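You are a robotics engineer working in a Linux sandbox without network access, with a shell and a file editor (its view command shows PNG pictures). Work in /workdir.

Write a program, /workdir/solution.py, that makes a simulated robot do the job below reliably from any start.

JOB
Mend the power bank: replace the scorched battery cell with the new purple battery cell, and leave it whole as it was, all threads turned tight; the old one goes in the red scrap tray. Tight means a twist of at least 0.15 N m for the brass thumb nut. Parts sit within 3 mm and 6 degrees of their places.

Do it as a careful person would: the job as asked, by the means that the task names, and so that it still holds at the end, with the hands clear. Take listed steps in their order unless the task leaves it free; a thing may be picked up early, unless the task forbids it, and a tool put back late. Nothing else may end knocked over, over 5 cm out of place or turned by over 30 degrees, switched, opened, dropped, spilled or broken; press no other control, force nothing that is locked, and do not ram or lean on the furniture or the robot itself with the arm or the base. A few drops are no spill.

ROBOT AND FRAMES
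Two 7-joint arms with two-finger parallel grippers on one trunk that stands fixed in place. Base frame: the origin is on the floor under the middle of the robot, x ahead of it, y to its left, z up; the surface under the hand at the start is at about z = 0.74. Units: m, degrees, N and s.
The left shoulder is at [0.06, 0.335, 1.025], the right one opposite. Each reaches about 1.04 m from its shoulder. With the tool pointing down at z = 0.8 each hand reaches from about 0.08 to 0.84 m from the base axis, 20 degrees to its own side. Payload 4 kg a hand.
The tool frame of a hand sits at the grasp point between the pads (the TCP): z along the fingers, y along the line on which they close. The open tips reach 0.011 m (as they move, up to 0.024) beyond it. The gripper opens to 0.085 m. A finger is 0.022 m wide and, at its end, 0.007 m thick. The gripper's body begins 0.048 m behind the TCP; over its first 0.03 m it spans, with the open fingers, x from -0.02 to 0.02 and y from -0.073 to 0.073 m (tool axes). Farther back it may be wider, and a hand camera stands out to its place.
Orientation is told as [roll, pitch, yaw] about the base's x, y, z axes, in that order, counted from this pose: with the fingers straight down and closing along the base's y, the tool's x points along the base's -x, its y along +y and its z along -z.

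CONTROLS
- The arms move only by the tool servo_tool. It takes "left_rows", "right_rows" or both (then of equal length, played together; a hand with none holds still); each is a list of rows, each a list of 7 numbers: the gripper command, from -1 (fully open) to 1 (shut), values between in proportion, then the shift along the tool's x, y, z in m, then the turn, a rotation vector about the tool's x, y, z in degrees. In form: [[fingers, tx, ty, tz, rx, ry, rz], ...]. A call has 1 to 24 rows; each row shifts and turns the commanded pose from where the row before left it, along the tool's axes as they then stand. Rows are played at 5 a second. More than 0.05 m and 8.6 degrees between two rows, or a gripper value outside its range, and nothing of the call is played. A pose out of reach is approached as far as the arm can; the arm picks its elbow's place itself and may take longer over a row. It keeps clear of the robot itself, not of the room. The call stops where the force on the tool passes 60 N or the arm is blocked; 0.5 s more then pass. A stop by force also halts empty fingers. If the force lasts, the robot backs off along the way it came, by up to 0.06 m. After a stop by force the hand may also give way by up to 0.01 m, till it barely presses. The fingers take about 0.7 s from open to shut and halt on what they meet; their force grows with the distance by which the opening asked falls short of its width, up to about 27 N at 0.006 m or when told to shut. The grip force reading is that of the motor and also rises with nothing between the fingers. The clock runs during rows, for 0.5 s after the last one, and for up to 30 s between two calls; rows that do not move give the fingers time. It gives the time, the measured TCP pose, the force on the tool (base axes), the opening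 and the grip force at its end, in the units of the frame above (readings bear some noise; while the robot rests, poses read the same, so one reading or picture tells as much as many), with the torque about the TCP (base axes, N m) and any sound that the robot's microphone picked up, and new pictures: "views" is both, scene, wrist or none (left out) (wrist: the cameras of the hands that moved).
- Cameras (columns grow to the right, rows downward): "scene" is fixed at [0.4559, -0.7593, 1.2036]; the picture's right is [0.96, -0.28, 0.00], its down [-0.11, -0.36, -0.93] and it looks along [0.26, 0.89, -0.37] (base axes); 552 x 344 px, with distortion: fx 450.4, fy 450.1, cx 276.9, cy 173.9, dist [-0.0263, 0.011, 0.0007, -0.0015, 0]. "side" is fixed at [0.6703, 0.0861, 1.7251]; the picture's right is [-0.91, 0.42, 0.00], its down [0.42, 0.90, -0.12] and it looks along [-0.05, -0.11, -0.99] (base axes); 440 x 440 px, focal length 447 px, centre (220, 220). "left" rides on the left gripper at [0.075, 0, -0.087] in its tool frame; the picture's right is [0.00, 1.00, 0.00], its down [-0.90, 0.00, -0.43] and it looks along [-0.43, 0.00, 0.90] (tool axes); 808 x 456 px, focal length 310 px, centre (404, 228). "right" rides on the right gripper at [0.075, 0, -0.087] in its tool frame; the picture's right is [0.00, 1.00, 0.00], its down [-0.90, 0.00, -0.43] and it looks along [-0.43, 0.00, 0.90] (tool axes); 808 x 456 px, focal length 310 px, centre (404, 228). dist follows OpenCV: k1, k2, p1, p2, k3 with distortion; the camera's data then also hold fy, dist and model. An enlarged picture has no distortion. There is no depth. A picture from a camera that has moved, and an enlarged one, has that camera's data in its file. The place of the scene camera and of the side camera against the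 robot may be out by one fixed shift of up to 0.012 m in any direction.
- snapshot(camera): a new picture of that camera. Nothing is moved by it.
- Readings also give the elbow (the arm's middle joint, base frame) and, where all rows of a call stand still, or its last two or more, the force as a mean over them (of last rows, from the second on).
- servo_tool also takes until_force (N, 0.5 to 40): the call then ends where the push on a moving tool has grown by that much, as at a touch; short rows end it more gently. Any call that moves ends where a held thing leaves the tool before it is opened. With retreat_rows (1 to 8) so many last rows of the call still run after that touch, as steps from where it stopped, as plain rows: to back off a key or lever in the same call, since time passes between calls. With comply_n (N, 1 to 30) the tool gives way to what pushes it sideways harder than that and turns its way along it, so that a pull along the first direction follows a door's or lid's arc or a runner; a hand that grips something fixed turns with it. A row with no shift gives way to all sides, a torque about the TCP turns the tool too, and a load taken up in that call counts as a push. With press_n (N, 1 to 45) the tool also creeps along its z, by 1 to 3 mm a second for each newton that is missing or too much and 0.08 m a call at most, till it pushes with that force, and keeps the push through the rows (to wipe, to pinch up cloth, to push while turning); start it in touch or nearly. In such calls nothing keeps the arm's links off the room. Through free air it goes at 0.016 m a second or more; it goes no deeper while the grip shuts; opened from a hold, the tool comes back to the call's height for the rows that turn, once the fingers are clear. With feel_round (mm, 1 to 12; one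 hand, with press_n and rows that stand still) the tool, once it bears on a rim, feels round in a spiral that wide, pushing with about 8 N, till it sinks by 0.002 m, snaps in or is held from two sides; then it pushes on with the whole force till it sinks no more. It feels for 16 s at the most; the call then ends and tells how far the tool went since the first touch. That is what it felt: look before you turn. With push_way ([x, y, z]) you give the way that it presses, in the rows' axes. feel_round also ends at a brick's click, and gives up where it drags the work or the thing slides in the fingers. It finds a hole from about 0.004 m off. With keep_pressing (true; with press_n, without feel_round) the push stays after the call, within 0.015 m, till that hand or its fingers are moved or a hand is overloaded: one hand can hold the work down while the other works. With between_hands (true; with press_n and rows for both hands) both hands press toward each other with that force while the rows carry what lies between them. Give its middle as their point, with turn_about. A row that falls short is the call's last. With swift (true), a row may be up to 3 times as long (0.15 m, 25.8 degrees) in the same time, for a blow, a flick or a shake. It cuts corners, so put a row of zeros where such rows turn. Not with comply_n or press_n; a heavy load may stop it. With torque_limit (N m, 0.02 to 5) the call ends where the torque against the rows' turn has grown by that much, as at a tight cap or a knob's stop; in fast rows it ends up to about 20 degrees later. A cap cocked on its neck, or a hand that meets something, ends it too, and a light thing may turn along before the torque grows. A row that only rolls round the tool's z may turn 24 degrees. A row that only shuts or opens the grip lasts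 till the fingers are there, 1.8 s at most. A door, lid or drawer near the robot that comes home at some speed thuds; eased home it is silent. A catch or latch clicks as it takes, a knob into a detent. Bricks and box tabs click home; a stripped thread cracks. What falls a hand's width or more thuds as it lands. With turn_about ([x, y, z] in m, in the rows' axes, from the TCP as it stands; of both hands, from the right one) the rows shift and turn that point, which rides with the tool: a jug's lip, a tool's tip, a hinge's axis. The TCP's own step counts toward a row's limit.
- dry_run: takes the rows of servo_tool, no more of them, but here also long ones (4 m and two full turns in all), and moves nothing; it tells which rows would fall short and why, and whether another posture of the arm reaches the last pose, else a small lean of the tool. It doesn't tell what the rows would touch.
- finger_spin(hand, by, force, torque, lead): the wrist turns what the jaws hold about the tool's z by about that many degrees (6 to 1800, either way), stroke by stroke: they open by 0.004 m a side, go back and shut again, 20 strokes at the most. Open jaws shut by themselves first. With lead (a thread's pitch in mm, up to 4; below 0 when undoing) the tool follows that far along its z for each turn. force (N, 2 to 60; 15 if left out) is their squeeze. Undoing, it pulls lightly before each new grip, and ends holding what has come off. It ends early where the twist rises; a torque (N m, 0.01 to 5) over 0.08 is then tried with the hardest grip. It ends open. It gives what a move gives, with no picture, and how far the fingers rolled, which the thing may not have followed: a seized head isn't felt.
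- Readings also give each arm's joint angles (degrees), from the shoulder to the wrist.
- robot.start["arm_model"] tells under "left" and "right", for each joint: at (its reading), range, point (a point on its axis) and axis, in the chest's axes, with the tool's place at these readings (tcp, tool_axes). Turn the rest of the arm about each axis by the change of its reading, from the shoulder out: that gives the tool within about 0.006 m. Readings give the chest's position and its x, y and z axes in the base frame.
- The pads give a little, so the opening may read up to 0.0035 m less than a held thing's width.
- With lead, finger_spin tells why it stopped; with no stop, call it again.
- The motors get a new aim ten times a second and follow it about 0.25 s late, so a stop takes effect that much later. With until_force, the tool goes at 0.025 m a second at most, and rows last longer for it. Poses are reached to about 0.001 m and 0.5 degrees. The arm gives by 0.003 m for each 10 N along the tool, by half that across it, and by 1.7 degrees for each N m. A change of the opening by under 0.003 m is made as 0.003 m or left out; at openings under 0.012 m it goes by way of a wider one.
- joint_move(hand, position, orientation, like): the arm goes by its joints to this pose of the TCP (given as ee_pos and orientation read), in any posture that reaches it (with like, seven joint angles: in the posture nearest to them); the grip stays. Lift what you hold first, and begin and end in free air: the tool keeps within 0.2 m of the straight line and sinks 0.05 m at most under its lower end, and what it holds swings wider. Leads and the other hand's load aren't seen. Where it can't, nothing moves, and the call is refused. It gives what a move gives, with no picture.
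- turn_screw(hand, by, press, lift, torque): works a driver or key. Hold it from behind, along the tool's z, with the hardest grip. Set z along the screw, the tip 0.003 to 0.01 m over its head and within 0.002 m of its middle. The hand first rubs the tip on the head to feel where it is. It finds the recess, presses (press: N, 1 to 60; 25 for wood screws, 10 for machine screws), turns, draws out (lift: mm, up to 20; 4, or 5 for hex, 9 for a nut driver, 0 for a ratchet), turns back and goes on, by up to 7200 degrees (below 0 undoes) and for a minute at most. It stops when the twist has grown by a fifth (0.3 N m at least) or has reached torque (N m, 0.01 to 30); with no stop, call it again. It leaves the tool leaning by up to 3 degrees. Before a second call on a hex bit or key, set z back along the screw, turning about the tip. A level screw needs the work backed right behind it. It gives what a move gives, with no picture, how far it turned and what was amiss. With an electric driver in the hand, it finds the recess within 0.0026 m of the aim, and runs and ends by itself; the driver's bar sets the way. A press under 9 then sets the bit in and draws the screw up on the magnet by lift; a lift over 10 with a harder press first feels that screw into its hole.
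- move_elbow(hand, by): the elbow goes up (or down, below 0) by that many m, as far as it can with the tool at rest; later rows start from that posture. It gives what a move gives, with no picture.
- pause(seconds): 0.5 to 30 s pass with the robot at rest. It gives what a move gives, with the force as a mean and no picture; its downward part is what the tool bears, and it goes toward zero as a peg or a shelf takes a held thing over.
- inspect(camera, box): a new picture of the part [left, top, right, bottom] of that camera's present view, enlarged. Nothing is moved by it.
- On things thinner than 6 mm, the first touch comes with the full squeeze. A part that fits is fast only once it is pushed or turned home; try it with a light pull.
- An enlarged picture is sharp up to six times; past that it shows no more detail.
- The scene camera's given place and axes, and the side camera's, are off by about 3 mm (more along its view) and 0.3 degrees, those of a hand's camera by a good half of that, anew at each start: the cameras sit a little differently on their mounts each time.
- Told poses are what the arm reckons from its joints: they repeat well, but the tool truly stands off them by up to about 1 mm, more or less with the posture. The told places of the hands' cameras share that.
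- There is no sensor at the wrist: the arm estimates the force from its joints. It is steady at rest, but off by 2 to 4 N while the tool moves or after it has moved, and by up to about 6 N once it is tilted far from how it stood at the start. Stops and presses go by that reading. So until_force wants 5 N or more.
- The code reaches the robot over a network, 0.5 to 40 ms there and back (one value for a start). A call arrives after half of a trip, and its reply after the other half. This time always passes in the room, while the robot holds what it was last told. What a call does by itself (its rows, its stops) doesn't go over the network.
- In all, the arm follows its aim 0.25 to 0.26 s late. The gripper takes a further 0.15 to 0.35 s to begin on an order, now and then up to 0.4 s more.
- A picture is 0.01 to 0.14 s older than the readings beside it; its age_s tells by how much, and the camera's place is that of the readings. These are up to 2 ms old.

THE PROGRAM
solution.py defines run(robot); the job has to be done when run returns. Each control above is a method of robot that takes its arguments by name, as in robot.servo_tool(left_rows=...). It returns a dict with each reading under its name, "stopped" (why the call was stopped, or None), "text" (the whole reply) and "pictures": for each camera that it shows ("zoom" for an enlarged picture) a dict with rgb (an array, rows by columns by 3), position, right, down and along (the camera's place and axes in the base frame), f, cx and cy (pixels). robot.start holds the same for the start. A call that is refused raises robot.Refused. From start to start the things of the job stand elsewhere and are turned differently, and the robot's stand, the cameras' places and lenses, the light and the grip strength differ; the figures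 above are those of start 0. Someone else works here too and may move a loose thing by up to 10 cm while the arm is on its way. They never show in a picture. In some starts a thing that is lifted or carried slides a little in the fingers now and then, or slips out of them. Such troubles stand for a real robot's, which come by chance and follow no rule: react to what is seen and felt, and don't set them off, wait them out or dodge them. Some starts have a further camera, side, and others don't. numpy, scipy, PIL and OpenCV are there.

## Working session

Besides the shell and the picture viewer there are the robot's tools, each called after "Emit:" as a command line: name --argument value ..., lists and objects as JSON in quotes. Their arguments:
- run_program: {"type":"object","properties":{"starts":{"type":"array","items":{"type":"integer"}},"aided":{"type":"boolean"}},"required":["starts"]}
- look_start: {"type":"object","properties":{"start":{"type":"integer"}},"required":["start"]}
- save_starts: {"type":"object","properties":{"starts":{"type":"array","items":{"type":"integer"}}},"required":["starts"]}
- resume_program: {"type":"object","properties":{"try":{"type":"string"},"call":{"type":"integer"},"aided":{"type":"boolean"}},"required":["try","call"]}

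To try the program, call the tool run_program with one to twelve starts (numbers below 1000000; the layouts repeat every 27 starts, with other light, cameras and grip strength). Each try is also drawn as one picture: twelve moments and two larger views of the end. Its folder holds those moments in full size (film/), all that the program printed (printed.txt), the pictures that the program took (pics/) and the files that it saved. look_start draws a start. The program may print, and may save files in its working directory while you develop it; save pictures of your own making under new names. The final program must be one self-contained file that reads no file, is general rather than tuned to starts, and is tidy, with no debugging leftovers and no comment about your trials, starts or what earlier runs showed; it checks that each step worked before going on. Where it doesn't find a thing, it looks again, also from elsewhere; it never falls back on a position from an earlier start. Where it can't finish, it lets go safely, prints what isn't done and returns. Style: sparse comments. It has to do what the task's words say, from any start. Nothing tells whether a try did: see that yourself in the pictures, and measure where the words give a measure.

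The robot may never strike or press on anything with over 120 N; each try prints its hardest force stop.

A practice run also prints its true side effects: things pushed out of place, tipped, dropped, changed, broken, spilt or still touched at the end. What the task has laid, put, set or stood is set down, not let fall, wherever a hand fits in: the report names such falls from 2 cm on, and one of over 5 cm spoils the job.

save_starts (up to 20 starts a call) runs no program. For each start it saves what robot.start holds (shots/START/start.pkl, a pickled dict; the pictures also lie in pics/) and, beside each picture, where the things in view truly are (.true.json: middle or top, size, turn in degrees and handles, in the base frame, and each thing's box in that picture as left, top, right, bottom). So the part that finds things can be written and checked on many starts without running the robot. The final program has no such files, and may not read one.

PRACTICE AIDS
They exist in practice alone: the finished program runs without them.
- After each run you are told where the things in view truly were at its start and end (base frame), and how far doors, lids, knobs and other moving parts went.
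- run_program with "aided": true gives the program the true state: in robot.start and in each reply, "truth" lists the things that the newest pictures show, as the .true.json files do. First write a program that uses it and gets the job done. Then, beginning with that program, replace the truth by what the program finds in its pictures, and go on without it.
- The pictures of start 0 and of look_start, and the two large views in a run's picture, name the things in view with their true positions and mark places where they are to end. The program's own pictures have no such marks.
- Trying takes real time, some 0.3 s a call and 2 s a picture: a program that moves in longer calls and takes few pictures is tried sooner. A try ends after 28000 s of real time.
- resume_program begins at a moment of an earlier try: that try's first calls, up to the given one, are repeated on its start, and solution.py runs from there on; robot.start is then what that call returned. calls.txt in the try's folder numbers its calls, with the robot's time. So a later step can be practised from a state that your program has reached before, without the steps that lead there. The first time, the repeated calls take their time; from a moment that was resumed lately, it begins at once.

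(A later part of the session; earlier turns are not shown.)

```bash
cd /workdir && cat src/f_things.py src/g_bench.py
```

```text
# ---------------------------------------------------------------- things and ways to grip them

Grip = collections.namedtuple("Grip", "cost hand tool width opening")  # tool: the TCP in the part's frame


class Thing:
    sure = 0.5  # the score from which a fit counts

    def __init__(self, name, shape, symmetry=180):
        self.name, self.shape, self.symmetry = name, shape, symmetry
        self.pose = self.seat = None
        self.seated = self.astray = False
        self.rest_z = -shape.bounds()[0][2] / MM
        self.span = 2 * np.linalg.norm(shape.bounds()[1][:2]) / MM

    def outline(self):
        return block(*(np.array(self.shape.bounds()).T / MM))

    def tidy(self, T, up=Z):
        return T


class Part(Thing):
    """A thing that comes off the bank.

    seat: its pose in the bank's frame; travel: how far above that it first meets the bank;
    pinch: the point between the pads; room: how far the fingers may go below that point.
    """

    yaws, leans, along = (90, 270), (0, -5, 5, -10, 10), 0

    def __init__(self, name, shape, seat, travel, width, pinch_z, room, symmetry=360):
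        super().__init__(name, shape, symmetry)
        self.seat, self.travel, self.width, self.pinch_z, self.room = seat, travel, width, pinch_z, room
        self.opening, self.seated, self.misses = width + 11, True, 0

    def tool(self, yaw, lean=0, roll=0, along=None, width=None, opening=None):
        """The TCP in the part's frame, leant about the line of closing and rolled about the part's y."""
        a, r = np.radians([abs(lean), abs(roll)])
        aside = 5.5 * min(1, abs(lean) / 40)
        room = (self.room - ((opening or self.opening) / 2 + 7) * np.sin(r)) / np.cos(r)
        depth = min(5.5, (room - (11 - aside) * np.sin(a)) / np.cos(a))
        return (shift(y=self.along if along is None else along, z=self.pinch_z) @ turn(Y, roll) @ turn(Z, yaw) @ DOWN
                @ turn(Y, lean) @ shift(x=np.sign(lean) * aside, z=depth - tip_reach(width or self.width)))

    def grips(self, hands):
        return [Grip(0.3 * abs(lean) + 0.5 * (yaw == 90), hand, self.tool(yaw, lean), self.width, self.opening)
                for hand in hands for yaw in self.yaws for lean in self.leans]

    def awkward_grips(self, hands):
        return self.grips(hands)

    def holds(self):
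        """Ways to pinch the part however it lies: a frame (z outward, y along the closing) and the width there."""
        half, low, high = self.core
        for along, quarter in itertools.product(self.alongs, range(4)):
            width, depth = np.roll((2 * half, high - low), quarter)
            inset = min(depth / 2, 2 + depth / 8)
            frame = shift(y=along, z=(low + high) / 2) @ turn(Y, 90 * quarter) @ shift(z=depth / 2 - inset)
            yield from ((frame @ turn(Z, yaw), width) for yaw in (90, 270))

    def is_home(self, T):
        """Whether a pose in the bank's frame is the seat."""
        return distance(T, self.seat) < 3 and abs(yaw_of(inv(self.seat) @ T)) < 4 and tilt_of(T) < 2.5


class Cover(Part):
    along, alongs, core = 12, (30, -30, 70, -70), (20, 0, 35)


class Retainer(Part):
    alongs, core = (18, -18, 55, -55), (12, 0, 6)


class Board(Part):
    yaws, leans, alongs, core = (0, 180), (0, -4, 4), (30, -30), (15, 0, 1.6)

    def holds(self):
        yield from super().holds()
        yield from ((shift(z=self.pinch_z) @ turn(Z, yaw), self.width) for yaw in range(0, 360, 90))


class Nut(Part):
    yaws, leans, untouched, binds = range(0, 360, 30), (0,), True, False

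    def grips(self, hands):
        grips = [Grip(0, hand, self.tool(yaw), self.width, self.opening) for hand in hands for yaw in self.yaws]
        return [g._replace(cost=abs(attitude(self.pose @ g.tool)[0] - 180) / 60) for g in grips]

    def holds(self):
        for yaw, tilt in itertools.product(self.yaws, range(0, 360, 9)):
            yield shift(z=self.pinch_z) @ turn(Z, yaw) @ turn(Y, tilt), self.width

    def is_home(self, T):
        return distance(T, self.seat) < THREAD_LENGTH + 2


class Cell(Part):
    LENGTH = 64

    def __init__(self, name, colour):
        super().__init__(name, cell_shape(colour), None, 19, 18.4, 0, 7.6)
        self.seated, self.rest_z, self.opening = False, CELL_RADIUS, 28

    def grips(self, hands, leans=(0, -6, 6, -12, 12, -18, 18, -24, 24)):
        return [Grip(0.1 * abs(lean), hand, self.tool(yaw, lean), self.width, self.opening)
                for hand in hands for yaw in self.yaws for lean in leans]

    def awkward_grips(self, hands):
        """Grips for a cell that lies far off or close to something."""
        grips = []
        for hand, yaw, lean in itertools.product(hands, (0, 90, 180, 270), range(-24, 55, 6)):
            if yaw in self.yaws:
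                grips += [Grip(0.1 * abs(lean) + 0.2 * abs(roll) + 0.2 * abs(along) + 0.6 * (28 - opening), hand,
                               self.tool(yaw, lean, roll, along, opening=opening), self.width, opening)
                          for roll in (0, -7, 7, -13, 13) for along in (0, -12, 12) for opening in (28, 24)]
            else:
                grips += [Grip(2 + 0.1 * abs(lean) + 0.6 * (76 - opening), hand,
                               self.tool(yaw, lean, width=self.LENGTH), self.LENGTH, opening) for opening in (76, 72)]
        return grips

    def tidy(self, T, up=Z):
        """The same pose, rolled about the cell's axis so that its z points up."""
        up = T[:3, :3].T @ up
        return T @ turn(Y, np.degrees(np.arctan2(up[0], up[2])))


# ---------------------------------------------------------------- the bench: what is where, and how to get about

LYING, LOOSE = spread((8, 8, 2.5), (0.3, 0.3, 8)), spread((8, 8, 4), (4, 4, 8))
CLOSED, PITCHED = spread((8, 8, 0.4), (0.3, 0.3, 8)), spread((8, 8, 4), (4, 0.5, 8))
MAP_HALF = 540
SURVEY = [(0, 0), (130, -130), (0, -230), (0, 230), (130, 130), (-110, 0), (250, -60), (130, -330), (130, 330)]


class Bench:
    def __init__(self, robot):
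        self.robot = robot
        self.hands = self.left, self.right = Hand(robot, "left"), Hand(robot, "right")
        self.left.other, self.right.other = self.right, self.left
        self.mat, self.tray = Thing("mat", mat_shape()), Thing("tray", tray_shape())
        self.mat.rest_z, self.mat.symmetry = 0, 30
        self.bank, self.cradle = Thing("bank", base_shape(SLOTS)), Thing("cradle", cradle_shape())
        self.cover = Cover("cover", cover_shape(), shift(z=PLATE_Z), 33, 40, 20, 5.5)
        self.board = Board("board", board_shape(), shift(z=DIVIDER_Z + 6), 5, 26, 4, 2.9)
        self.retainer = Retainer("retainer", retainer_shape(), shift(z=DIVIDER_Z), 11, 24, 3, 3.1, 180)
        self.nuts = [Nut("nut", nut_shape(), shift(y=k * STUD_Y, z=NUT_Z), 5.5, 24.4, 8.5, 5.5, 30) for k in (-1, 1)]
        self.cells = self.old_cell, self.new_cell = Cell("scorched cell", "brown"), Cell("new cell", "purple")
        self.parts = [self.cover, self.retainer, self.board, *self.nuts, *self.cells]
        self.tray.sure = self.old_cell.sure = 0.35
        self.filled, self.spots, self.blocked, self.last_survey = SLOTS, {}, [], None

    # ------------------------------------------------------------ room

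    def obstacles(self, *but):
        things = [self.bank, self.tray, self.cradle, *self.parts]
        held = [hand.load for hand in self.hands]
        return [t for t in things if t.pose is not None and not t.astray and t not in but and t not in held]

    def room(self, points, *but):
        """How close (mm) points come to the things on the bench."""
        return min(t.shape.gap_to(apply(inv(t.pose), points)).min() for t in self.obstacles(*but)) / MM

    def room_behind(self, points, part):
        """The same for the leaflet, which leans back behind the mat and may stand right behind a part."""
        q = apply(inv(self.mat.pose), points)
        foot = max(0.165, apply(inv(self.mat.pose) @ part.pose, part.shape.skin())[:, 0].max() + 4 * MM)
        return (foot + 0.35 * q[:, 2] - q[:, 0]).min() / MM

    def travel(self, hand, target):
        """Take a hand to a pose, as low as it can pass over everything."""
        if not hand.other.bracing and not hand.other.load:
            self.retire(hand.other)
        self.cross(hand, target)

    def passing_height(self, hand, start, end):
        points = hand_points(round(hand.gap))
        if hand.load:
            points = np.vstack([points, apply(hand.held, hand.load.shape.skin())])
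        n = 3 + int(distance(start, end) / 8 + abs(attitude(start)[0] - attitude(end)[0]) / 4)
        poses = np.array(hand.way(start, end, np.linspace(0, 1, n)))
        poses[:, 2, 3] = 0
        swept = np.vstack([apply(T, points) for T in poses])
        height = MAT_Z + 29 * MM - swept[:, 2].min()
        margin = 3 + 0.025 * hand.load.span if hand.load else 8
        for thing in self.obstacles():
            flat = apply(inv(levelled(thing.pose)), swept)[:, :2]
            for low, high in thing.shape.solids:
                over = ((flat > low[:2] - 7 * MM) & (flat < high[:2] + 7 * MM)).all(1)
                if over.any():
                    top = apply(thing.pose, list(itertools.product(*zip(low, high))))[:, 2].max()
                    height = max(height, top + margin * MM - swept[over, 2].min())
        return height

    def cross(self, hand, target):
        height = max(self.passing_height(hand, hand.aim, target), hand.aim[2, 3] if hand.load else 0)
        hand.move(at_least(hand.aim, height))
        hand.move(at_least(target, height), target)

    def rest_pose(self, hand):
        return tool_pose((0.44, 0.4 * hand.side, 0.98), 180)

    def retire(self, hand):
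        if distance(hand.aim, self.rest_pose(hand)) > 20:
            self.cross(hand, self.rest_pose(hand))

    # ------------------------------------------------------------ finding things

    def outermost(self, thing):
        """The closed bank is known by its cover."""
        return self.cover if thing is self.bank and self.cover.seated else thing

    def looks(self, thing):
        shape = thing.shape
        for part in (self.retainer, self.board):
            if thing is self.bank and part.seated:
                shape = shape.carrying(part.shape, part.seat[:3, 3])
        return shape

    def in_the_way(self, thing, T):
        """What may hide a thing that stands at a pose."""
        things = self.obstacles(thing) + [hand.load for hand in self.hands if hand.load not in (None, thing)]
        if thing is not self.outermost(self.bank):
            return [(t.shape, t.pose) for t in things]
        bank, on_it = (T, self.cells) if thing is self.bank else (T @ inv(thing.seat), self.nuts)
        return ([(t.shape, t.pose) for t in things if t is not self.bank and not t.seated]
                + [(p.shape, bank @ p.seat) for p in on_it if p.seated])

    def place_bank(self, T):
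        self.bank.pose = T
        for part in self.parts:
            if part.seated:
                part.pose = T @ part.seat

    def on_bank(self, T):
        return self.bank.pose is not None and (np.abs((inv(self.bank.pose) @ T)[:2, 3]) < (0.022, 0.136)).all()

    def rested(self, thing, T):
        """A seen pose, set exactly on what bears the thing where that is plain."""
        on_mat = self.mat.pose is None or (np.abs((inv(self.mat.pose) @ T)[:2, 3]) < (0.127, 0.262)).all()
        z = thing.pose[2, 3] if thing.seated else (MAT_Z if on_mat else TABLE_Z) + thing.rest_z * MM
        plain = abs(T[2, 3] - z) < 3 * MM and tilt_of(T) < 3 and (thing.seated or not self.on_bank(T))
        return level(*T[:2, 3], z, yaw_of(T)) if plain or thing in (self.mat, self.bank) else T

    def note(self, thing, T):
        if thing is self.outermost(self.bank):
            self.place_bank(self.rested(self.bank, T if thing is self.bank else T @ inv(thing.seat)))
        else:
            thing.pose = self.rested(thing, thing.tidy(T))
        thing.astray = False

    def sight(self, thing, views, guess=None):
        """Look for a thing close to where it is thought to be. Returns its pose as the camera has it, or None."""
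        shown = self.outermost(thing)
        guess = shown.pose if guess is None else guess
        loose = isinstance(shown, Cell) or shown.astray or tilt_of(guess) > 2
        slack = LOOSE if loose else CLOSED if shown is self.cover and shown.seated else LYING
        T, score = fit(self.looks(shown), guess, views, 9, 15 if shown.span < 80 else 4, slack,
                       others=self.in_the_way(shown, guess))
        unmoved = shown.span > 150 and not shown.astray and distance(T, guess) < 4
        if score < shown.sure - 0.11 * unmoved:
            return None
        self.note(shown, T)
        return T if shown is thing else T @ inv(shown.seat)

    def expect(self, thing, views):
        T = self.sight(thing, views)
        if T is None:
            raise Setback(f"the {thing.name} is not where it was")
        return T

    def nearest_hand(self, point):
        free = (h for h in self.hands if not h.load and not h.bracing)
        return min(free, key=lambda h: np.linalg.norm(point - h.shoulder))

    def survey(self, point, height=0.33):
        """A picture from high above a point, with the hand that took it."""
        hand = self.nearest_hand(point)
        outward = np.cross(point - hand.shoulder, Z)
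        for lean in np.radians(np.arange(12, 60, 4)):
            T = tool_pose((0, 0, 0), 180, lean * outward / np.linalg.norm(outward))
            T[:3, 3] = np.r_[point[:2], MAT_Z] - apply(T @ hand.mount, (0, -0.2 * height, height))
            if hand.stretch(T) < ARM_LENGTH - 0.02:
                break
        if self.last_survey is None or self.last_survey[0] is not hand.aim or distance(hand.aim, T) > 60:
            self.travel(hand, T)
            hand.open(WIDE_OPEN)
            self.last_survey = hand.aim, hand.look()
        return hand, self.last_survey[1]

    def find(self, thing, needed=True):
        """Look for a thing all over the bench, from one place after another."""
        thing, self.spots = self.outermost(thing), {}
        middle = level(0.65, 0, MAT_Z) if self.mat.pose is None else self.mat.pose
        points = [apply(middle, np.r_[p, 0] * MM) for p in SURVEY[:None if needed else 3]]
        if thing.pose is not None:
            points.insert(0, thing.pose[:3, 3])
        heights = [thing.seat[2, 3] / MM if thing.seated else thing.rest_z]
        if thing.astray and thing.seat is not None:
            heights += [thing.seat[2, 3] / MM + k * thing.travel for k in (0, 0.5, 1)]
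        taken = [nut.pose[:3, 3] for nut in self.nuts if nut is not thing and thing in self.nuts]
        if thing is self.new_cell:
            taken = [apply(self.bank.pose, (0, (slot + y) * MM, 0)) for slot in self.filled for y in (-20, 0, 20)]
        yaw = 0 if thing.pose is None else yaw_of(thing.pose)
        for point in points:
            view = self.survey(point)[1]
            for z in heights:
                guess = level(*point[:2], MAT_Z + z * MM, yaw)
                T = fit(self.looks(thing), guess, [view], 270, thing.symmetry / 2, LYING, taken=taken)[0]
                if (view.colour_match(thing.shape, T) or 0) > 0.55 and self.confirm(thing, T):
                    return
        if needed:
            raise Failed(f"the {thing.name} is nowhere to be seen")

    def confirm(self, thing, T):
        """Take a closer look at what may be the thing."""
        hand, view = self.survey(T[:3, 3])
        T = fit(self.looks(thing), T, [view], 20, 5, LYING)[0]
        if self.sight(thing, [hand.look(T[:3, 3], thing.span + 30) if thing.span < 150 else view], T) is None:
            return False
        if thing.seat is not None and not thing.seated:
            thing.seated = thing.is_home(inv(self.bank.pose) @ thing.pose)
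            self.place_bank(self.bank.pose)
        return True

    # ------------------------------------------------------------ places on the mat

    def room_map(self, shapes):
        """Signed distances from the shapes' footprints, on a mm grid round the mat's middle."""
        free = np.ones((2 * MAP_HALF, 2 * MAP_HALF), np.uint8)
        for shape, T in shapes:
            corners = apply(inv(self.mat.pose) @ T, shape.corners())[:, 1::-1] / MM + MAP_HALF
            cv2.fillConvexPoly(free, cv2.convexHull(corners.astype(np.int32)), 0)
        return cv2.distanceTransform(free, cv2.DIST_L2, 3) - cv2.distanceTransform(1 - free, cv2.DIST_L2, 3)

    def places(self, part, grips, finger_map, part_map, lie=None):
        """Rows of merit, x, y and yaw for places on the mat where a part can be handled with these grips."""
        grid = np.array([(x, y) for x in range(-114, 115, 4) for y in range(-248, 249, 8)])
        low, high = np.array(part.shape.bounds()) / MM
        overhang = np.r_[-4, np.clip(high[1] - 60, -4, 25), 0]
        footing = np.array(list(itertools.product(*zip(low + overhang, high - overhang)))) * MM
        area = np.array([(x, y, 0) for x in np.linspace(low[0], high[0], 3)
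                         for y in np.linspace(low[1], high[1], 3 + int(high[1] / 8))]) * MM
        now, rows = inv(self.mat.pose) @ part.pose, []
        for yaw in range(0, 360, 45):
            T = turn(Z, yaw) @ (shift(z=part.rest_z) if lie is None else lie)
            spots = grid[(np.abs(grid) + np.abs(apply(T, footing))[:, :2].max(0) / MM < (125, 260)).all(1)]
            for grip in grips:
                offsets = spots @ self.mat.pose[:3, :2].T * MM
                spots = spots[grip.hand.can_work_at(self.mat.pose @ T @ grip.tool, offsets)]
            fingers = np.vstack([apply(T @ grip.tool, hand_points(grip.opening)) for grip in grips])
            merit = -0.025 * np.linalg.norm(spots - now[:2, 3] / MM, axis=1) - 0.015 * abs(wrap(yaw - yaw_of(now)))
            for points, room in ((fingers[fingers[:, 2] < 42 * MM], finger_map), (apply(T, area), part_map)):
                cells = np.unique(np.round(points[:, :2] / MM).astype(int), axis=0) + spots[:, None] + MAP_HALF
                gap = room[cells[..., 0], cells[..., 1]].min(1)
                merit += np.minimum(gap, 13) - 4 * np.maximum(4 - gap, 0)
            rows.append(np.c_[merit, spots, np.full(len(spots), yaw)])
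        return np.vstack(rows)

    def on_mat(self, part, row, lie=None):
        return self.mat.pose @ shift(row[1], row[2]) @ turn(Z, row[3]) @ (shift(z=part.rest_z) if lie is None else lie)

    def finger_zone(self, grip, T):
        """The room that the open fingers take at a part."""
        tip, half = tip_reach(grip.width), grip.opening / 2 + 13
        return block(both(14), both(half), (tip - 60, tip)), T @ grip.tool

    def surroundings(self, *but):
        things = [(t.outline(), t.pose) for t in self.obstacles(*but)] + self.blocked
        zones = [(block(both(36), both(140), (0, 50)), self.bank.pose)] + [zone for _, zone in self.spots.values()]
        if self.new_cell in self.obstacles(*but):
            zones.append((block(both(30), both(40), both(20)), self.new_cell.pose))
        return things, zones

    def arrange(self, parts, things, zones, breadth=9):
        """Places for several parts at once: their total merit, and each one's pose and finger zone."""
        if not parts:
            return 0, {}
        part, choices, maps = parts[0], {}, (self.room_map(things), self.room_map(things + zones))
        for hand, yaw in itertools.product(self.hands, (180,) if part in self.nuts else (90, 180, 270)):
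            grips = [g for g in part.grips([hand]) if hand.can_work_at(part.pose @ g.tool)
                     and abs(attitude(part.pose @ g.tool)[0] - yaw) < 45
                     and (part not in self.nuts or hand is self.worker_for(part))]
            for grip in sorted(grips, key=lambda g: g.cost)[:1]:
                rows = self.places(part, [grip], *maps)
                for row in rows[np.argsort(rows[:, 0])[-400:]] - (grip.cost, 0, 0, 0):
                    region = row[1] // 60, row[2] // 80, row[3] % 180
                    choices[region] = max(choices.get(region, (row, grip)), (row, grip), key=lambda c: c[0][0])
        best = -np.inf, {}
        for row, grip in sorted(choices.values(), key=lambda c: -c[0][0])[:breadth]:
            T = self.on_mat(part, row)
            zone = self.finger_zone(grip, T)
            total, rest = self.arrange(parts[1:], things + [(part.outline(), T)], zones + [zone], max(1, breadth // 3))
            if row[0] + total > best[0]:
                best = row[0] + total, {part: (T, zone), **rest}
        return best

    def worker_for(self, nut):
        return self.left if nut.seat[1, 3] > 0 else self.right
```

```bash
cd /workdir && cat src/h_handling.py src/i_rescue.py
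```

```text
# ---------------------------------------------------------------- handling parts

HOVER = 50
NUDGES = ((0, 0), (0, -0.8), (0, 0.8), (0, 0), (0.9, 0), (-0.9, 0), (0, 0), (0, 1.4), (0, -1.4))


class Handling(Bench):
    def merit(self, hand, tool, opening, part):
        """How well a hand fits in at a part: at most 8, below 0 where it does not."""
        if not hand.can_work_at(tool):
            return -np.inf
        points = np.vstack([apply(tool @ shift(z=-back), hand_points(opening)) for back in (0, 10, 25, HOVER)])
        bank = [self.bank, *(p for p in self.parts if p.seated)] if part.seated else []
        gap = min(self.room(points, part, *bank), self.room_behind(points, part))
        return min(gap, 8) - 3 * max(2 - gap, 0) - 40 * max(hand.stretch(tool) - 0.66, 0) - hand.stretch(tool)

    def choose_grip(self, part, grips):
        """The best grip with its merit; the merit is below 0 if none of them is free."""
        best, choice = (-np.inf, None), (-np.inf, None)
        for grip in sorted(grips, key=lambda g: g.cost):
            if 8 - grip.cost < best[0]:
                break
            merit = self.merit(grip.hand, part.pose @ grip.tool, grip.opening, part)
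            if merit - grip.cost > best[0]:
                best, choice = (merit - grip.cost, grip), (merit, grip)
        return choice

    def two_views(self, hand, thing, T):
        """A whole picture, and an enlarged one of a thing's place."""
        middle = T[:3, 3] + hand.pose[:3, 0] * 0.025 * (thing.span > 150)
        return [hand.look(), hand.look(middle, np.clip(1.5 * thing.span, 70, 130))]

    def close_views(self, hand, thing):
        if thing.span < 150:
            return [hand.look(thing.pose[:3, 3], thing.span + 45)]
        return [hand.look()] if thing is self.cover else self.two_views(hand, thing, thing.pose)

    def close_on(self, part, grips):
        """Look at a part from close by and shut the fingers on it. Returns the grip."""
        grip = self.choose_grip(part, grips)[1]
        if grip is None:
            raise Failed(f"the {part.name} is out of reach")
        hand = grip.hand
        hand.open(grip.opening)
        self.travel(hand, part.pose @ grip.tool @ shift(z=-HOVER))
        thing = self.bank if part.seated and part not in self.nuts else part
        before = part.pose
        self.expect(thing, self.close_views(hand, self.outermost(thing)))
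        if part in self.nuts:
            part.pose = part.pose @ turn(Z, yaw_of(inv(part.pose) @ before))
        tool = part.pose @ grip.tool
        hand.settle(tool @ shift(z=-25))
        if hand.feel(tool) and distance(hand.pose, tool) > 3.5:
            raise Setback(f"something is in the fingers' way at the {part.name}")
        hand.shut()
        if abs(hand.gap - grip.width) > 3:
            raise Setback(f"the fingers missed the {part.name}")
        return grip

    def pick(self, part, grips):
        grip = self.close_on(part, grips)
        grip.hand.take(part, grip)
        grip.hand.held = part.tidy(grip.hand.held, -Z)
        return grip.hand

    def let_go(self, hand):
        if hand.opening == 0:
            hand.open(min(hand.grip.opening if hand.load else round(hand.gap) + 10, WIDE_OPEN))
        hand.bracing = False
        if hand.aim[2, 3] < MAT_Z + 0.09:
            hand.rise(HOVER)

    def set_down(self, hand, T):
        """Put the held part down at a pose and see that it lies there."""
        part, tool = hand.load, T @ inv(hand.held)
        self.travel(hand, at_least(raised(tool, 12), self.passing_height(hand, tool, tool)))
        if hand.lower(tool) > 8:
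            self.blocked.append((part.outline(), T))
            raise Setback(f"something is in the way of the {part.name}")
        self.let_go(hand)
        self.spots.pop(part, None)
        part.pose = pose(np.r_[part.pose[:2, 3], T[2, 3]], T[:3, :3])
        if self.sight(part, self.close_views(hand, part)) is None:
            part.astray = True
            raise Setback(f"the {part.name} does not lie where it was put")

    def plan_places(self):
        waiting = [p for p in (self.cover, self.retainer, self.board, *self.nuts) if p.seated]
        self.spots = {}
        self.spots = self.arrange(waiting, *self.surroundings())[1]

    def park(self, hand, later=()):
        """Put the held part on a free place of the mat, from where one of the later grips can take it."""
        part = hand.load
        grip = hand.grip._replace(tool=inv(hand.held))
        planned = self.spots.pop(part, None)
        if planned and not later and hand.can_work_at(planned[0] @ grip.tool):
            return self.set_down(hand, planned[0])
        things, zones = self.surroundings()
        maps = self.room_map(things), self.room_map(things + zones)
        rows = np.vstack([self.places(part, [grip, other], *maps) - (other.cost, 0, 0, 0) for other in later or [grip]])
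        if not len(rows):
            raise Failed(f"there is no room for the {part.name}")
        self.set_down(hand, self.on_mat(part, rows[rows[:, 0].argmax()]))

    def grip_for(self, part, seat):
        """A grip with which a part can be put at a pose; one that lies awkwardly is first laid on the mat."""
        def fitting():
            return [g for g in part.grips(self.hands) if g.hand.can_work_at(seat() @ g.tool)]

        if self.choose_grip(part, fitting())[0] < 0:
            self.park(self.pick(part, part.awkward_grips(self.hands)), fitting())
        grip = self.choose_grip(part, fitting())[1]
        if grip is None:
            raise Setback(f"the {part.name} cannot be brought to its place from where it lies")
        return grip

    def take_bearings(self, part, grip):
        """Measure the bank with the empty hand, from the very pose in which it will bring the part.

        Returns the part's place, and the camera's error there.
        """
        hand = grip.hand
        hand.open(grip.opening)
        self.travel(hand, raised(self.bank.pose @ part.seat @ grip.tool, part.travel + 9))
        views = self.two_views(hand, part, self.bank.pose @ part.seat)
        seen = self.expect(self.bank, views)
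        play = self.stud_offset(part, seen, views[1]) if part in self.nuts else np.eye(4)
        return self.bank.pose @ play @ part.seat, self.bank.pose @ inv(seen)

    def stud_offset(self, nut, bank, view):
        """The cover has play on the studs, so the stud itself is looked for."""
        foot = bank @ shift(y=nut.seat[1, 3] / MM, z=NUT_Z)
        T, score = fit(stud_shape(), foot, [view], 2.5, 0, spread((1.5, 1.5, 0.01), 0.01))
        return pose((inv(foot) @ T)[:3, 3]) if score > 0.5 and distance(T, foot) < 2.5 else np.eye(4)

    def check_hold(self, hand, error):
        """Measure how the part sits in the fingers."""
        part, is_nut = hand.load, hand.load in self.nuts
        closing = np.abs(hand.held[1, :3]) > 0.7
        askew = 0.3 if part is self.cover else 1.5
        slack = spread(np.where(closing, 1.5, 4), np.where(closing, 6, askew) + 10 * Z * is_nut)
        views = self.two_views(hand, part, part.pose)[::-1]
        fits = []
        for tilt in (0, -5, 5, -10, 10):
            guess = hand.pose @ turn(Y, tilt) @ hand.held
            T, score = fit(part.shape, guess, views, 7, 15 if is_nut else 3, slack)
            fits.append((T, score - 0.02 * max(0, distance(T, part.pose) - 2)))
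            if fits[-1][1] > 0.72:
                break
        T, score = max(fits, key=lambda result: result[1])
        if score < part.sure:
            raise Setback(f"the {part.name} does not sit well in the fingers")
        hand.held = part.tidy(inv(hand.pose) @ error @ T, -Z)

    def bring_home(self, part, seat=None, resting=0):
        """Fetch a part and lower it till it rests that high (mm) over its seat.

        Returns the hand, and its pose for the seat.
        """
        grip = self.grip_for(part, seat or (lambda: self.bank.pose @ part.seat))
        place, error = self.take_bearings(part, grip)
        hand = self.pick(part, [grip])
        self.travel(hand, raised(place @ inv(hand.held), part.travel + 9))
        self.check_hold(hand, error)
        for _ in range(3):
            tool = pose(place[:3, :2] @ NUDGES[part.misses % len(NUDGES)] * MM) @ place @ inv(hand.held)
            hand.move(at_least(tool, hand.aim[2, 3]))
            hand.settle(raised(tool, part.travel + 3), 0.2 if part is self.cover else 0.4)
            height = hand.lower(raised(tool, resting))
            if part is self.cover and height > part.travel - 4:
                height = hand.feel_in(tool)
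            if -3 - resting < height < (3.2 if part in self.nuts else 2.4):
                return hand, tool
            part.misses += 1
            hand.move(raised(tool, part.travel + 9 + 0.05 * part.span), stride=8)
            self.check_hold(hand, error)
        raise Setback(f"the {part.name} does not go into its place")

    def leave_seated(self, hand):
        part = hand.load
        self.let_go(hand)
        part.seated = True
        self.place_bank(self.bank.pose)

    def off_seat(self, part, hand):
        """How far (mm) the part is seen from its seat at its worst corner."""
        views = self.two_views(hand, part, part.pose)
        T, score = fit(part.shape, part.pose, views[::-1], 6, 4, PITCHED,
                       others=[(self.bank.shape, self.bank.pose)] if part is self.new_cell else ())
        bank = self.sight(self.bank, views)
        if score < part.sure or bank is None:
            return np.inf
        corners = part.shape.corners()
        return np.linalg.norm(apply(part.tidy(T), corners) - apply(bank @ part.seat, corners), axis=1).max() / MM

    def check_seat(self, part, hand, felt_right=True):
        if not felt_right or self.off_seat(part, hand) > 2.9 + part.span / 110:
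            part.seated, part.astray = False, True
            raise Setback(f"the {part.name} does not sit right")


# ---------------------------------------------------------------- parts that have fallen

STEEPEST = 62  # degrees that a hand may lean close to the bench


def unit(v):
    return np.asarray(v, float) / max(np.linalg.norm(v), 1e-9)


def lean_of(tool):
    return 180 - tilt_of(tool)


def lowest(T, points):
    return apply(T, points)[:, 2].min()


def underside(tool, opening):
    """The height of a hand's lowest point, with a margin for its body."""
    points = hand_points(opening)
    return (apply(tool, points)[:, 2] - 6 * MM * (points[:, 2] < -30 * MM)).min()


class Rescue(Handling):
    def look_from(self, hand, point, side, size, reach=0.24):
        """An enlarged picture of a point, from above and one side as far as the arm allows."""
        inward = unit((hand.shoulder - point)[:2])
        for give, yaw in itertools.product(np.arange(0, 2, 0.2), (180, 135, 225, 90, 270)):
            sight = -unit(np.r_[side + give * inward, 1])
            axis = np.cross((tool_pose((0, 0, 0), yaw) @ hand.mount)[:3, :3] @ unit((0, -0.2, 1)), sight)
            T = tool_pose((0, 0, 0), yaw, unit(axis) * np.arcsin(np.linalg.norm(axis)))
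            T[:3, 3] = point - reach * sight - (T @ hand.mount)[:3, 3]
            if hand.stretch(T) < ARM_LENGTH - 0.02 and lean_of(T) < 25 + 40 * max(0, T[0, 2]):
                break
        self.travel(hand, T)
        hand.open(WIDE_OPEN)
        return hand.look(point, size)

    def best_lie(self, part, grip):
        """The most upright pose (over a floor at 0) in which a part can be let go from a grip."""
        lean, skin = attitude(grip.tool)[1], part.shape.skin()
        for share in np.linspace(0, 1, 31):
            T = pose(axes=Rotation.from_rotvec(-share * lean).as_matrix())
            floor = underside(T @ grip.tool, grip.opening)
            if lean_of(T @ grip.tool) < STEEPEST and floor > lowest(T, skin) - 6 * MM:
                break
        return pose(-min(floor, lowest(T, skin)) * Z) @ T

    def fallen_grips(self, part):
        grips, floor = [], min(MAT_Z, lowest(part.pose, part.shape.skin())) + 1.2 * MM
        is_nut = part in self.nuts
        for frame, width in part.holds():
            if tilt_of(part.pose @ frame) > STEEPEST + 15 or is_nut and abs((part.pose @ frame)[2, 1]) > 0.27:
                continue
            for roll, lean, spare in itertools.product((0,) if is_nut else (0, -12, 12, -24, 24, -36, 36),
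                                                       (0,) if is_nut else (0, -12, 12), (11, 7)):
                opening = round(width + spare)
                tool = part.pose @ frame @ turn(X, roll) @ DOWN @ turn(Y, lean) @ shift(z=5 - tip_reach(width))
                up = Z - tool[2, 1] * tool[:3, 1]
                lift = max(0, floor - min(underside(tool, opening), underside(tool, round(width))))
                tool = inv(part.pose) @ pose(up * lift / up[2]) @ tool
                x, _, z = (inv(tool) @ frame)[:3, 3] / MM
                if lean_of(part.pose @ tool) < STEEPEST and abs(x) < 8 and z < tip_reach(width) - 0.5:
                    grip = Grip(0.15 * abs(roll) + 0.05 * abs(lean) + 0.4 * (11 - spare) + 0.3 * lift / MM
                                + 0.02 * lean_of(part.pose @ tool) + 0.02 * abs(frame[1, 3] / MM),
                                None, tool, width, opening)
                    left = max(0, tilt_of(self.best_lie(part, grip)) - 25) if is_nut else 0
                    grips += [grip._replace(hand=hand, cost=grip.cost + 0.15 * left) for hand in self.hands]
        return grips

    def shut_round(self, part, grip):
        """Grip a part whose pose is known only roughly."""
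        hand, tool = grip.hand, part.pose @ grip.tool
        hand.move(tool @ shift(z=-25))
        if hand.feel(tool) and distance(hand.pose, tool) > 4:
            raise Setback(f"something is in the fingers' way at the {part.name}")
        hand.shut()
        if not 0.6 * grip.width - 1 < hand.gap < grip.width + 7:
            raise Setback(f"the fingers missed the {part.name}")
        return grip._replace(width=hand.gap)

    def turn_over(self, giver):
        """Pass a long part to the other hand, which takes it from the opposite side."""
        part, taker = giver.load, giver.other
        self.travel(giver, tool_pose((0.54, 0.02 * giver.side, 0.92), 180, np.radians(-90 * giver.side) * X))
        opposite = [(frame @ DOWN @ shift(z=5 - tip_reach(width)), width) for frame, width in part.holds()
                    if abs(frame[1, 3] - giver.grip.tool[1, 3]) > 32 * MM]
        tool, width = max(opposite, key=lambda hold: (part.pose @ hold[0])[0, 0] - abs(hold[0][1, 3])
                          + giver.side * (part.pose @ hold[0])[1, 2])
        grip = Grip(0, taker, tool, width, round(width + 11))
        taker.open(grip.opening + 10)
        taker.move(part.pose @ tool @ shift(z=-80))
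        grip = self.shut_round(part, grip)
        giver.open(giver.grip.opening + 10)
        taker.take(part, grip)
        giver.move(giver.aim @ shift(z=-80))
        self.retire(giver)
        taker.move(tool_pose((0.54, 0.1 * taker.side, 0.88), 180))
        return taker

    def lay(self, hand):
        """Let the held part go on a free place, as upright as the hand can hold it."""
        part = hand.load
        lie = self.best_lie(part, hand.grip)
        things, zones = self.surroundings()
        rows = self.places(part, [hand.grip], self.room_map(things), self.room_map(things + zones), lie)
        spots = [self.on_mat(part, row, lie) for row in rows[np.argsort(-rows[:, 0])[:300]]]
        tools = [T @ hand.grip.tool for T in spots]
        tool = next((T for T in tools if self.merit(hand, T, hand.grip.opening, part) > 0), None)
        if tool is None:
            raise Setback(f"there is no room for the {part.name}")
        self.travel(hand, at_least(raised(tool, 15), self.passing_height(hand, tool, tool)))
        hand.lower(tool)
        hand.open(hand.grip.opening)
        part.astray = True
        hand.move(pose(-0.035 * hand.aim[:3, 2] * (1, 1, 0)) @ raised(hand.aim, 2), stride=8)
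        hand.rise(HOVER)
```

```bash
cd /workdir && cat src/j_job.py src/z_debug.py
```

```text
# ---------------------------------------------------------------- the job

STROKE = 300
ON_CLIPS = 7
READY_POSTURE = [0, 30, 0, 80, 0, 70, 0]


class Job(Rescue):
    def get_ready(self):
        for hand in self.hands:
            hand.call("joint_move", hand=hand.name, position=self.rest_pose(hand)[:3, 3].tolist(),
                      orientation=[0, 0, 180], like=READY_POSTURE)
        for hand in self.hands:
            for x, y in ((0.7, 0.2), (0.75, 0.1), (0.65, 0.3), (0.75, 0.35)):
                self.travel(hand, tool_pose((x, y * hand.side, 1.0), 180, np.radians(-25) * Y))
                if hand.calibrate():
                    break
        for thing in (self.mat, self.bank, self.tray, self.new_cell):
            self.find(thing)
        self.find(self.cradle, needed=False)

    def review(self):
        """See where everything is now."""
        self.last_survey = None
        things = [t for t in (self.bank, self.tray, self.cradle, *self.parts) if t.pose is not None and not t.seated]
        view = self.survey(self.mat.pose[:3, 3])[1]
        for thing in sorted(things, key=lambda t: not t.astray):
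            if thing.astray or self.sight(thing, [view]) is None:
                self.find(thing, needed=thing is not self.cradle)
        self.spots, self.blocked = {}, []

    def recover(self):
        for hand in self.hands:
            if not hand.load:
                self.let_go(hand)
        for hand in self.hands:
            if hand.load:
                self.park(hand)
        if self.new_cell.pose is not None:
            self.review()

    # ------------------------------------------------------------ nuts

    def hold_nut(self, nut):
        """One hand steadies the bank by its cover, the other grips the nut."""
        worker = self.worker_for(nut)
        self.close_on(self.cover, [Grip(0.1 * abs(lean + 5), worker.other,
                                        self.cover.tool(180 - 90 * worker.side, lean, along=-85 * worker.side),
                                        self.cover.width, self.cover.opening) for lean in (0, -5, -10)])
        worker.other.bracing = True
        return self.close_on(nut, nut.grips([worker]))

    def regrip(self, hand, nut, stroke):
        """Take the nut anew, with the wrist wound back for a stroke of twice that many degrees."""
        hand.open(nut.opening)
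        hand.twirl(hand.yaw() - hand.easy_yaw - stroke)
        hand.shut()

    def run_nut(self, hand, nut, turns):
        """Turn the nut along the free part of its thread in long strokes, clockwise above 0."""
        way, left = np.sign(turns), 360 * abs(turns)
        while left > 1:
            stroke = min(left, STROKE / 2 + way * (hand.yaw() - hand.easy_yaw))
            hand.twirl(way * stroke, PITCH)
            left -= stroke
            self.regrip(hand, nut, way * (STROKE / 2 if way > 0 else min(STROKE / 2, left)))

    def tighten(self, hand, nut):
        """Turn in small steps till the nut is tight. Returns whether it is.

        The twist reading is rough, so the main sign is that the fingers ride over the nut's ribs, at 0.2 N m or more.
        """
        twists, ribs = [], 0
        for _ in range(4):
            gaps = []
            for _ in range(STROKE // 8):
                hand.twirl(8, PITCH)
                twists.append(hand.torque)
                if hand.gap > min(gaps, default=hand.gap) + 0.55:
                    ribs, gaps = ribs + 1, []
                gaps.append(hand.gap)
                if ribs == 3 or np.mean(twists[-4:]) > np.mean(twists[:8]) + 0.42:
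                    return True
            self.regrip(hand, nut, STROKE / 2)
        return False

    def spin_off(self, hand, nut):
        """Undo the last of the thread. Returns whether the hand is left holding the loose nut."""
        for _ in range(2):
            hand.call("finger_spin", hand=hand.name, by=-720, force=30, lead=-PITCH)
            if abs(hand.gap - nut.width) < 4:
                hand.opening = 0
                return True
            hand.opening = round(hand.gap)
        return False

    def nut_height(self, nut):
        """How high (mm) a nut stands over the cover, felt with the shut fingertips."""
        hand = self.worker_for(nut)
        tool = tips_on(self.bank.pose @ shift(y=nut.seat[1, 3] / MM, z=NUT_Z + NUT_HEIGHT), hand.yaw(), 0, 0)
        if not hand.other.bracing:
            self.travel(hand, raised(tool, 20))
        hand.move(raised(tool, 20))
        hand.shut()
        height = hand.lower(tool)
        hand.rise(20)
        hand.open(nut.opening)
        return height

    def unscrew(self, nut):
        if not nut.seated:
            return self.take_off(nut)
        if not self.spots:
            self.plan_places()
        thread = THREAD_LENGTH - (0 if nut.untouched else self.nut_height(nut))
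        grip = self.hold_nut(nut)
        hand, nut.untouched, nut.binds = grip.hand, False, False
        self.run_nut(hand, nut, min(0, (0.8 if thread > 1 else -0.9) - thread / PITCH))
        if thread > 1 and not self.spin_off(hand, nut) or hand.feel(raised(hand.aim, 14), 12):
            raise Setback("the nut does not come off")
        hand.take(nut, grip)
        self.let_go(hand.other)
        self.park(hand)

    def screw_on(self, nut):
        def seat(height):
            nut.seat = shift(y=nut.seat[1, 3] / MM, z=NUT_Z + height) @ turn(Z, yaw_of(inv(self.bank.pose) @ nut.pose))
            return self.bank.pose @ nut.seat

        if nut.seated and nut.binds:
            self.unscrew(nut)
        if nut.seated:
            height, margin = self.nut_height(nut), 1.3
            nut.pose = seat(height)
        else:
            height, margin = THREAD_LENGTH, 0.55
            self.leave_seated(self.bring_home(nut, lambda: seat(height))[0])
        hand = self.hold_nut(nut).hand
        self.run_nut(hand, nut, max(0, height / PITCH - margin))
        tight = self.tighten(hand, nut)
        hand.open(nut.opening)
        nut.pose = seat(0)
        nut.binds = abs(self.nut_height(nut)) > 1.8 or not tight
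        self.let_go(hand)
        self.let_go(hand.other)
        if nut.binds:
            raise Setback("the nut does not draw down tight")

    # ------------------------------------------------------------ cover, board and retainer

    def take_off(self, part):
        if part.seated and not self.spots:
            self.plan_places()
        skin = apply(inv(self.bank.pose) @ part.pose, part.shape.skin())
        if part.seated or self.bank.outline().gap_to(skin).min() < 12 * MM:
            grips = part.grips(self.hands)
            if part in self.spots:
                grips = [g for g in grips if g.hand.can_work_at(self.spots[part][0] @ g.tool)] or grips
            was_seated = part.seated
            hand = self.pick(part, grips)
            if was_seated:
                hand.rise(part.travel + 2, stride=5)
            self.park(hand)

    def put_on(self, part):
        if not part.seated:
            hand = self.bring_home(part)[0]
            self.leave_seated(hand)
            self.check_seat(part, hand)

    # ------------------------------------------------------------ cells

    def find_scorched_cell(self):
        hand, view = self.survey(self.bank.pose[:3, 3], 0.2)
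        self.expect(self.bank, [view])
        wrapper = np.array([(x, y, CELL_Z + 7) for x in (-4, -2, 2, 4) for y in range(-18, 19, 3)]) * MM
        purple = [view.share("purple", apply(self.bank.pose @ shift(y=slot), wrapper)) for slot in SLOTS]
        if sorted(purple)[1] < 2 * min(purple) + 0.2:
            raise Setback("no cell stands out as scorched")
        slot = SLOTS[np.argmin(purple)]
        self.filled = tuple(s for s in SLOTS if s != slot)
        self.bank.shape = base_shape(self.filled)
        marks = [np.array([(MARK_X, slot + k * MARK_Y + y, MARK_Z) for y in (-1.5, 0, 1.5)]) * MM for k in (-1, 1)]
        red = [view.share("red", apply(self.bank.pose, mark)) for mark in marks]
        self.old_cell.seat = shift(y=slot, z=CELL_Z)
        self.new_cell.seat = self.old_cell.seat @ turn(Z, 180 * (red[1] > red[0] + 0.5)) @ shift(y=0.1)
        self.old_cell.seated = True
        self.place_bank(self.bank.pose)

    def press_bank(self, hand):
        """Hold the bank down by its rim, with the fingers astride the cell next to the scorched one."""
        def tool():
            rim = self.bank.pose @ shift(y=self.old_cell.seat[1, 3] / MM + 55 * hand.side, z=PLATE_Z)
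            return tips_on(rim, 180 - 90 * hand.side, 42, 29)

        hand.open(29)
        self.travel(hand, raised(tool(), HOVER))
        self.expect(self.bank, [hand.look()])
        hand.settle(raised(tool(), 22))
        if hand.lower(tool()) > 4:
            raise Setback("the fingers do not get down to the bank's rim")
        hand.rise(-9, stride=2)
        hand.bracing = True

    def in_slot(self, cell):
        """Whether the clips may have hold of a cell."""
        T = inv(self.bank.pose @ cell.seat) @ cell.pose
        return (np.abs(T[:3, 3]) < (0.005, 0.012, 0.014)).all() and abs(T[1, 1]) > 0.93

    def pull_cell(self, cell):
        hand = self.right if cell.seat[1, 3] < -0.01 else self.left
        self.retire(hand)
        self.press_bank(hand.other)
        yaw = 180 + 90 * hand.side * np.sign((inv(self.bank.pose) @ cell.pose)[1, 1])
        self.pick(cell, [Grip(0.1 * abs(lean), hand, cell.tool(yaw, lean), cell.width, cell.opening)
                         for lean in (-6, -12, -18)])
        try:
            hand.rise(cell.travel + 3, stride=2.5)
        except Setback:
            hand.open(cell.opening)
            cell.astray = True
            raise
        self.let_go(hand.other)
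        self.retire(hand.other)
        return hand

    def place_in_tray(self, hand, held):
        """The best pose for the scorched cell in the tray, or None."""
        cell, best = self.old_cell, (0, None)
        for y, yaw, roll in itertools.product((0, -10, 10, -18, 18), range(0, 360, 15), (0, -7, 7, -14, 14)):
            T = self.tray.pose @ shift(y=y, z=4 + cell.rest_z) @ turn(Z, yaw) @ turn(Y, roll)
            tool = T @ inv(held)
            if hand.can_work_at(tool):
                points = np.vstack([apply(T, cell.shape.skin()), apply(tool, hand_points(cell.opening))])
                gap = self.room(points, cell)
                merit = min(gap, 8) - 0.1 * abs(roll) - 0.02 * abs(y) - 0.004 * abs(attitude(tool)[0] - 180)
                best = max(best, (merit, T), key=lambda b: b[0])
        return best[1]

    def scrap_cell(self):
        cell = self.old_cell
        if cell.seated or (np.abs((inv(self.tray.pose) @ cell.pose)[:3, 3]) > (0.03, 0.05, 0.02)).any():
            self.carry_to_tray(cell)
        self.parts.remove(cell)

    def carry_to_tray(self, cell):
        grips = [g for g in cell.grips(self.hands, (0, -12, 12)) if self.place_in_tray(g.hand, inv(g.tool)) is not None]
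        hand = self.pull_cell(cell) if self.in_slot(cell) else self.pick(cell, grips or cell.awkward_grips(self.hands))
        T = self.place_in_tray(hand, hand.held)
        if T is None:
            self.park(hand, grips)
            raise Setback("the scorched cell needs another grip to reach the tray")
        self.travel(hand, raised(T @ inv(hand.held), 45))
        self.expect(self.tray, [hand.look()])
        T = self.place_in_tray(hand, hand.held)
        if T is None:
            raise Setback("the tray is out of reach")
        self.set_down(hand, T)

    def press_cell(self, hand, tool):
        """Press the cell into its clips with the shut fingertips. Returns whether it is felt to be down."""
        yaw, lean = attitude(tool)[0] - yaw_of(self.bank.pose), np.degrees(np.arcsin(tool[2, 0]))
        top = tips_on(self.bank.pose @ shift(y=self.new_cell.seat[1, 3] / MM, z=CELL_Z + CELL_RADIUS), yaw, lean, 0)
        hand.move(raised(top, 20))
        hand.shut()
        down = any(hand.lower(top, force) < 2.2 for force in (25, 40))
        hand.rise(HOVER - 10)
        hand.open(self.new_cell.opening)
        return down

    def load_cell(self):
        cell = self.new_cell
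        if not cell.seated:
            if self.in_slot(cell):
                self.park(self.pull_cell(cell))
            hand, tool = self.bring_home(cell, resting=ON_CLIPS)
            hand.lower(tool, 14)
            self.leave_seated(hand)
            self.check_seat(cell, hand, self.press_cell(hand, tool))

    # ------------------------------------------------------------ the whole

    def steps(self):
        inner = [self.cover, self.board, self.retainer]
        return [("look round", self.get_ready),
                *[("take a nut off", functools.partial(self.unscrew, nut)) for nut in self.nuts],
                *[(f"take the {p.name} off", functools.partial(self.take_off, p)) for p in inner],
                ("find the scorched cell", self.find_scorched_cell),
                ("put the scorched cell in the tray", self.scrap_cell),
                ("put the new cell in", self.load_cell),
                *[(f"put the {p.name} back", functools.partial(self.put_on, p)) for p in inner[::-1]],
                *[("screw a nut on tight", functools.partial(self.screw_on, nut)) for nut in self.nuts]]

    def attempt(self, step):
        for tried in range(6):
            try:
                if tried:
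                    self.recover()
                return step()
            except Setback as setback:
                print("Setback:", setback)
        raise Failed("too many setbacks")

    def stand_back(self):
        """Put down what is held and take the hands away."""
        for hand in sorted(self.hands, key=lambda h: h.load is not None):
            try:
                if hand.load:
                    self.park(hand)
            except (Setback, Failed):
                hand.feel(raised(hand.aim, -250))
            self.let_go(hand)
            self.retire(hand)


def run(robot):
    job = Job(robot)
    steps = job.steps()
    try:
        while steps:
            job.attempt(steps[0][1])
            steps.pop(0)
        print("Done: the new cell is in, the bank is shut tight and the scorched cell lies in the tray.")
    except Failed as reason:
        print(f"Stopped: {reason}. Not done:", "; ".join(name for name, _ in steps))
    try:
        job.stand_back()
    except Setback as setback:
        print("The hands may not be clear:", setback)


# ================================================================ DEV ONLY
import pickle as _pickle, time as _time, traceback as _tb
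np.set_printoptions(precision=2, suppress=True, linewidth=220)
_LOG = open("log.txt", "w")
_S = dict(t=0, calls=0, pics=0, truth=[], job=None, fits=[], rec=0)
def _log(*a): print(f"[{_S['calls']:4d} {_S['t']:6.1f}]", *a, file=_LOG, flush=True)
def _sh(T): return np.r_[T[:3, 3] * 1000, Rotation.from_matrix(T[:3, :3]).as_euler("xyz", degrees=True)].round(2)
def _name(shape):
    j = _S["job"]
    for t in [j.mat, j.bank, j.tray, j.cradle, *j.parts]:
        if t.shape.rods is shape.rods: return t.name
    return "?"
_call0 = Hand.call
def _call(self, control, **kw):
    _S["calls"] += 1
    read = self.read
    def spy(reply):
        _S["t"] = reply["time"]
        if True:
            n = self.name
            _log("  ", n[0].upper(), control[:6], len(kw.get(n + "_rows", [])), {k: v for k, v in kw.items() if k in ("until_force", "by")} or "",
                 np.array(reply[n + "_ee_pos"]) * 1000, reply[n + "_orientation"], "F", reply[n + "_force"], *(("Tz", reply[n + "_wrist_torque"][2]) if control in ("finger_spin", "pause") or (len(kw.get(n + "_rows", [])) == 1 and abs(kw[n + "_rows"][0][6]) > 5) else ()), *(("grip", reply[n + "_grasp_force"]) if control == "finger_spin" else ()), "gap", round(reply[n + "_finger_gap"] * 1000, 1),
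                 "q7", reply[n + "_joint angles"][6], (reply["stopped"] or "")[:160].replace("the force on the tool changed by as much as was asked", "TOUCH").split("TOUCH")[0] + ("TOUCH" if "as much as was asked" in (reply["stopped"] or "") else ""),
                 reply.get("sound") or "", reply.get("fingers rolled") or "", "OOR" if "out of reach" in reply["text"] else "")
            extra = [l for l in reply["text"].split("\n") if not l.startswith(("left_", "right_", "time", "chest", "stopped", "fingers rolled", "strokes", "truth", "left joints allow", "right joints allow"))]
            if extra: _log("      text:", " | ".join(extra)[:400])
        read(reply)
    self.read = spy
    try: return _call0(self, control, **kw)
    finally: del self.read
Hand.call = _call
_look0 = Hand.look
def _look(self, *a, **k):
    v = _look0(self, *a, **k); v.index = _S["pics"]; v.truth = _S["truth"]; return v
Hand.look = _look
_KEY = {"mat": "blue work mat", "bank": "power bank", "tray": "red scrap tray", "cradle": "cell cradle", "cover": "power bank cover", "retainer": "cell retainer",
        "board": "charge board", "nut": "brass thumb nut", "scorched cell": "scorched battery cell", "new cell": "purple battery cell"}
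_fit0 = fit
def fit(shape, T, views, play, swing, slack, others=(), taken=()):
    t0 = _time.process_time()
    R, score = _fit0(shape, T, views, play, swing, slack, others, taken)
    name, tr = _name(shape), ""
    if name != "?":
        low, high = shape.bounds(); c = apply(R, (low + high) / 2)
        ts = [t for t in views[0].truth if t["name"] == _KEY[name]]
        if ts:
            t = min(ts, key=lambda t: np.linalg.norm(t["centre"] - c))
            tr = f"ERR {((c - t['centre']) * 1000).round(1)} yaw {(yaw_of(R) - t['yaw']) % 180 - 90:.1f} tilt {t.get('tilt')}"
    if name != "?" or score > 0.8: _log(f"fit#{len(_S['fits'])}", name, "pic", [v.index for v in views], "play", play, f"score {score:.2f}", _sh(R), "moved", _sh(inv(T) @ R), tr, f"{_time.process_time() - t0:.1f}s")
    pack = lambda things: [(_name(s), s.solids, P) for s, P in things]
    _S["fits"].append(dict(name=name, on=[p.name for p in (_S["job"].retainer, _S["job"].board) if p.seated] if name == "bank" else [], T0=T, T=R, score=score, play=play, swing=swing, slack=slack, others=pack(others), taken=taken, filled=_S["job"].filled,
                           views=[(v.index, v.camera, pack(v.blockers)) for v in views]))
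    _pickle.dump(_S["fits"], open("fits.pkl", "wb"))
    return R, score
def _trace(cls, *names):
    for n in names:
        def make(n, f):
            def g(self, *a, **k):
                _log(">>", n, *[x.name for x in a if hasattr(x, "name")])
                t0 = _time.process_time()
                try: r = f(self, *a, **k)
                except (Setback, Failed) as e:
                    _log("!!", n, e); raise
                if n == "choose_grip" and r[1] is not None: _log("   grip", round(r[0], 1), r[1].hand.name, _sh(r[1].tool), r[1].opening)
                if n == "plan_places": _log("   spots", {p.name: _sh(s[0])[[0, 1, 5]] for p, s in self.spots.items()}, f"{_time.process_time() - t0:.1f}s")
                if n in ("off_seat", "press_cell", "lower", "tighten", "feel_in", "nut_height"): _log("   ->", n, round(float(r), 2))
                if n == "stud_offset": _log("   ->", n, _sh(r)[:2])
                if n == "check_hold": _log("   held", _sh(inv(a[0].held)), "nominal", _sh(a[0].grip.tool))
                if n == "take_bearings": _log("   place", _sh(r[0]), "error", _sh(inv(r[0]) @ r[1] @ r[0]))
                return r
            return g
        setattr(cls, n, make(n, getattr(cls, n)))
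_trace(Job, "get_ready", "review", "recover", "unscrew", "screw_on", "take_off", "put_on", "find_scorched_cell", "press_bank", "pull_cell", "scrap_cell", "load_cell",
       "choose_grip", "close_on", "set_down", "plan_places", "park", "take_bearings", "check_hold", "bring_home", "off_seat", "press_cell", "stud_offset", "tighten", "nut_height", "find", "stand_back")
_trace(Hand, "feel_in", "lower", "calibrate")
_init0 = Job.__init__
def _init(self, robot):
    _init0(self, robot); _S["job"] = self
Job.__init__ = _init
_run0 = run
class _Spy:
    def __init__(s, r): s._r = r
    def __getattr__(s, n):
        f = getattr(s._r, n)
        if n not in ("snapshot", "inspect"): return f
        def g(**k):
            reply = f(**k); _S["calls"] += 1; _S["pics"] += 1; _S["truth"] = reply.get("truth") or []
            return reply
        return g
def run(robot):
    try: _run0(_Spy(robot))
    except Exception:
        _log(_tb.format_exc()); print("CRASH", _tb.format_exc()[-300:])
```

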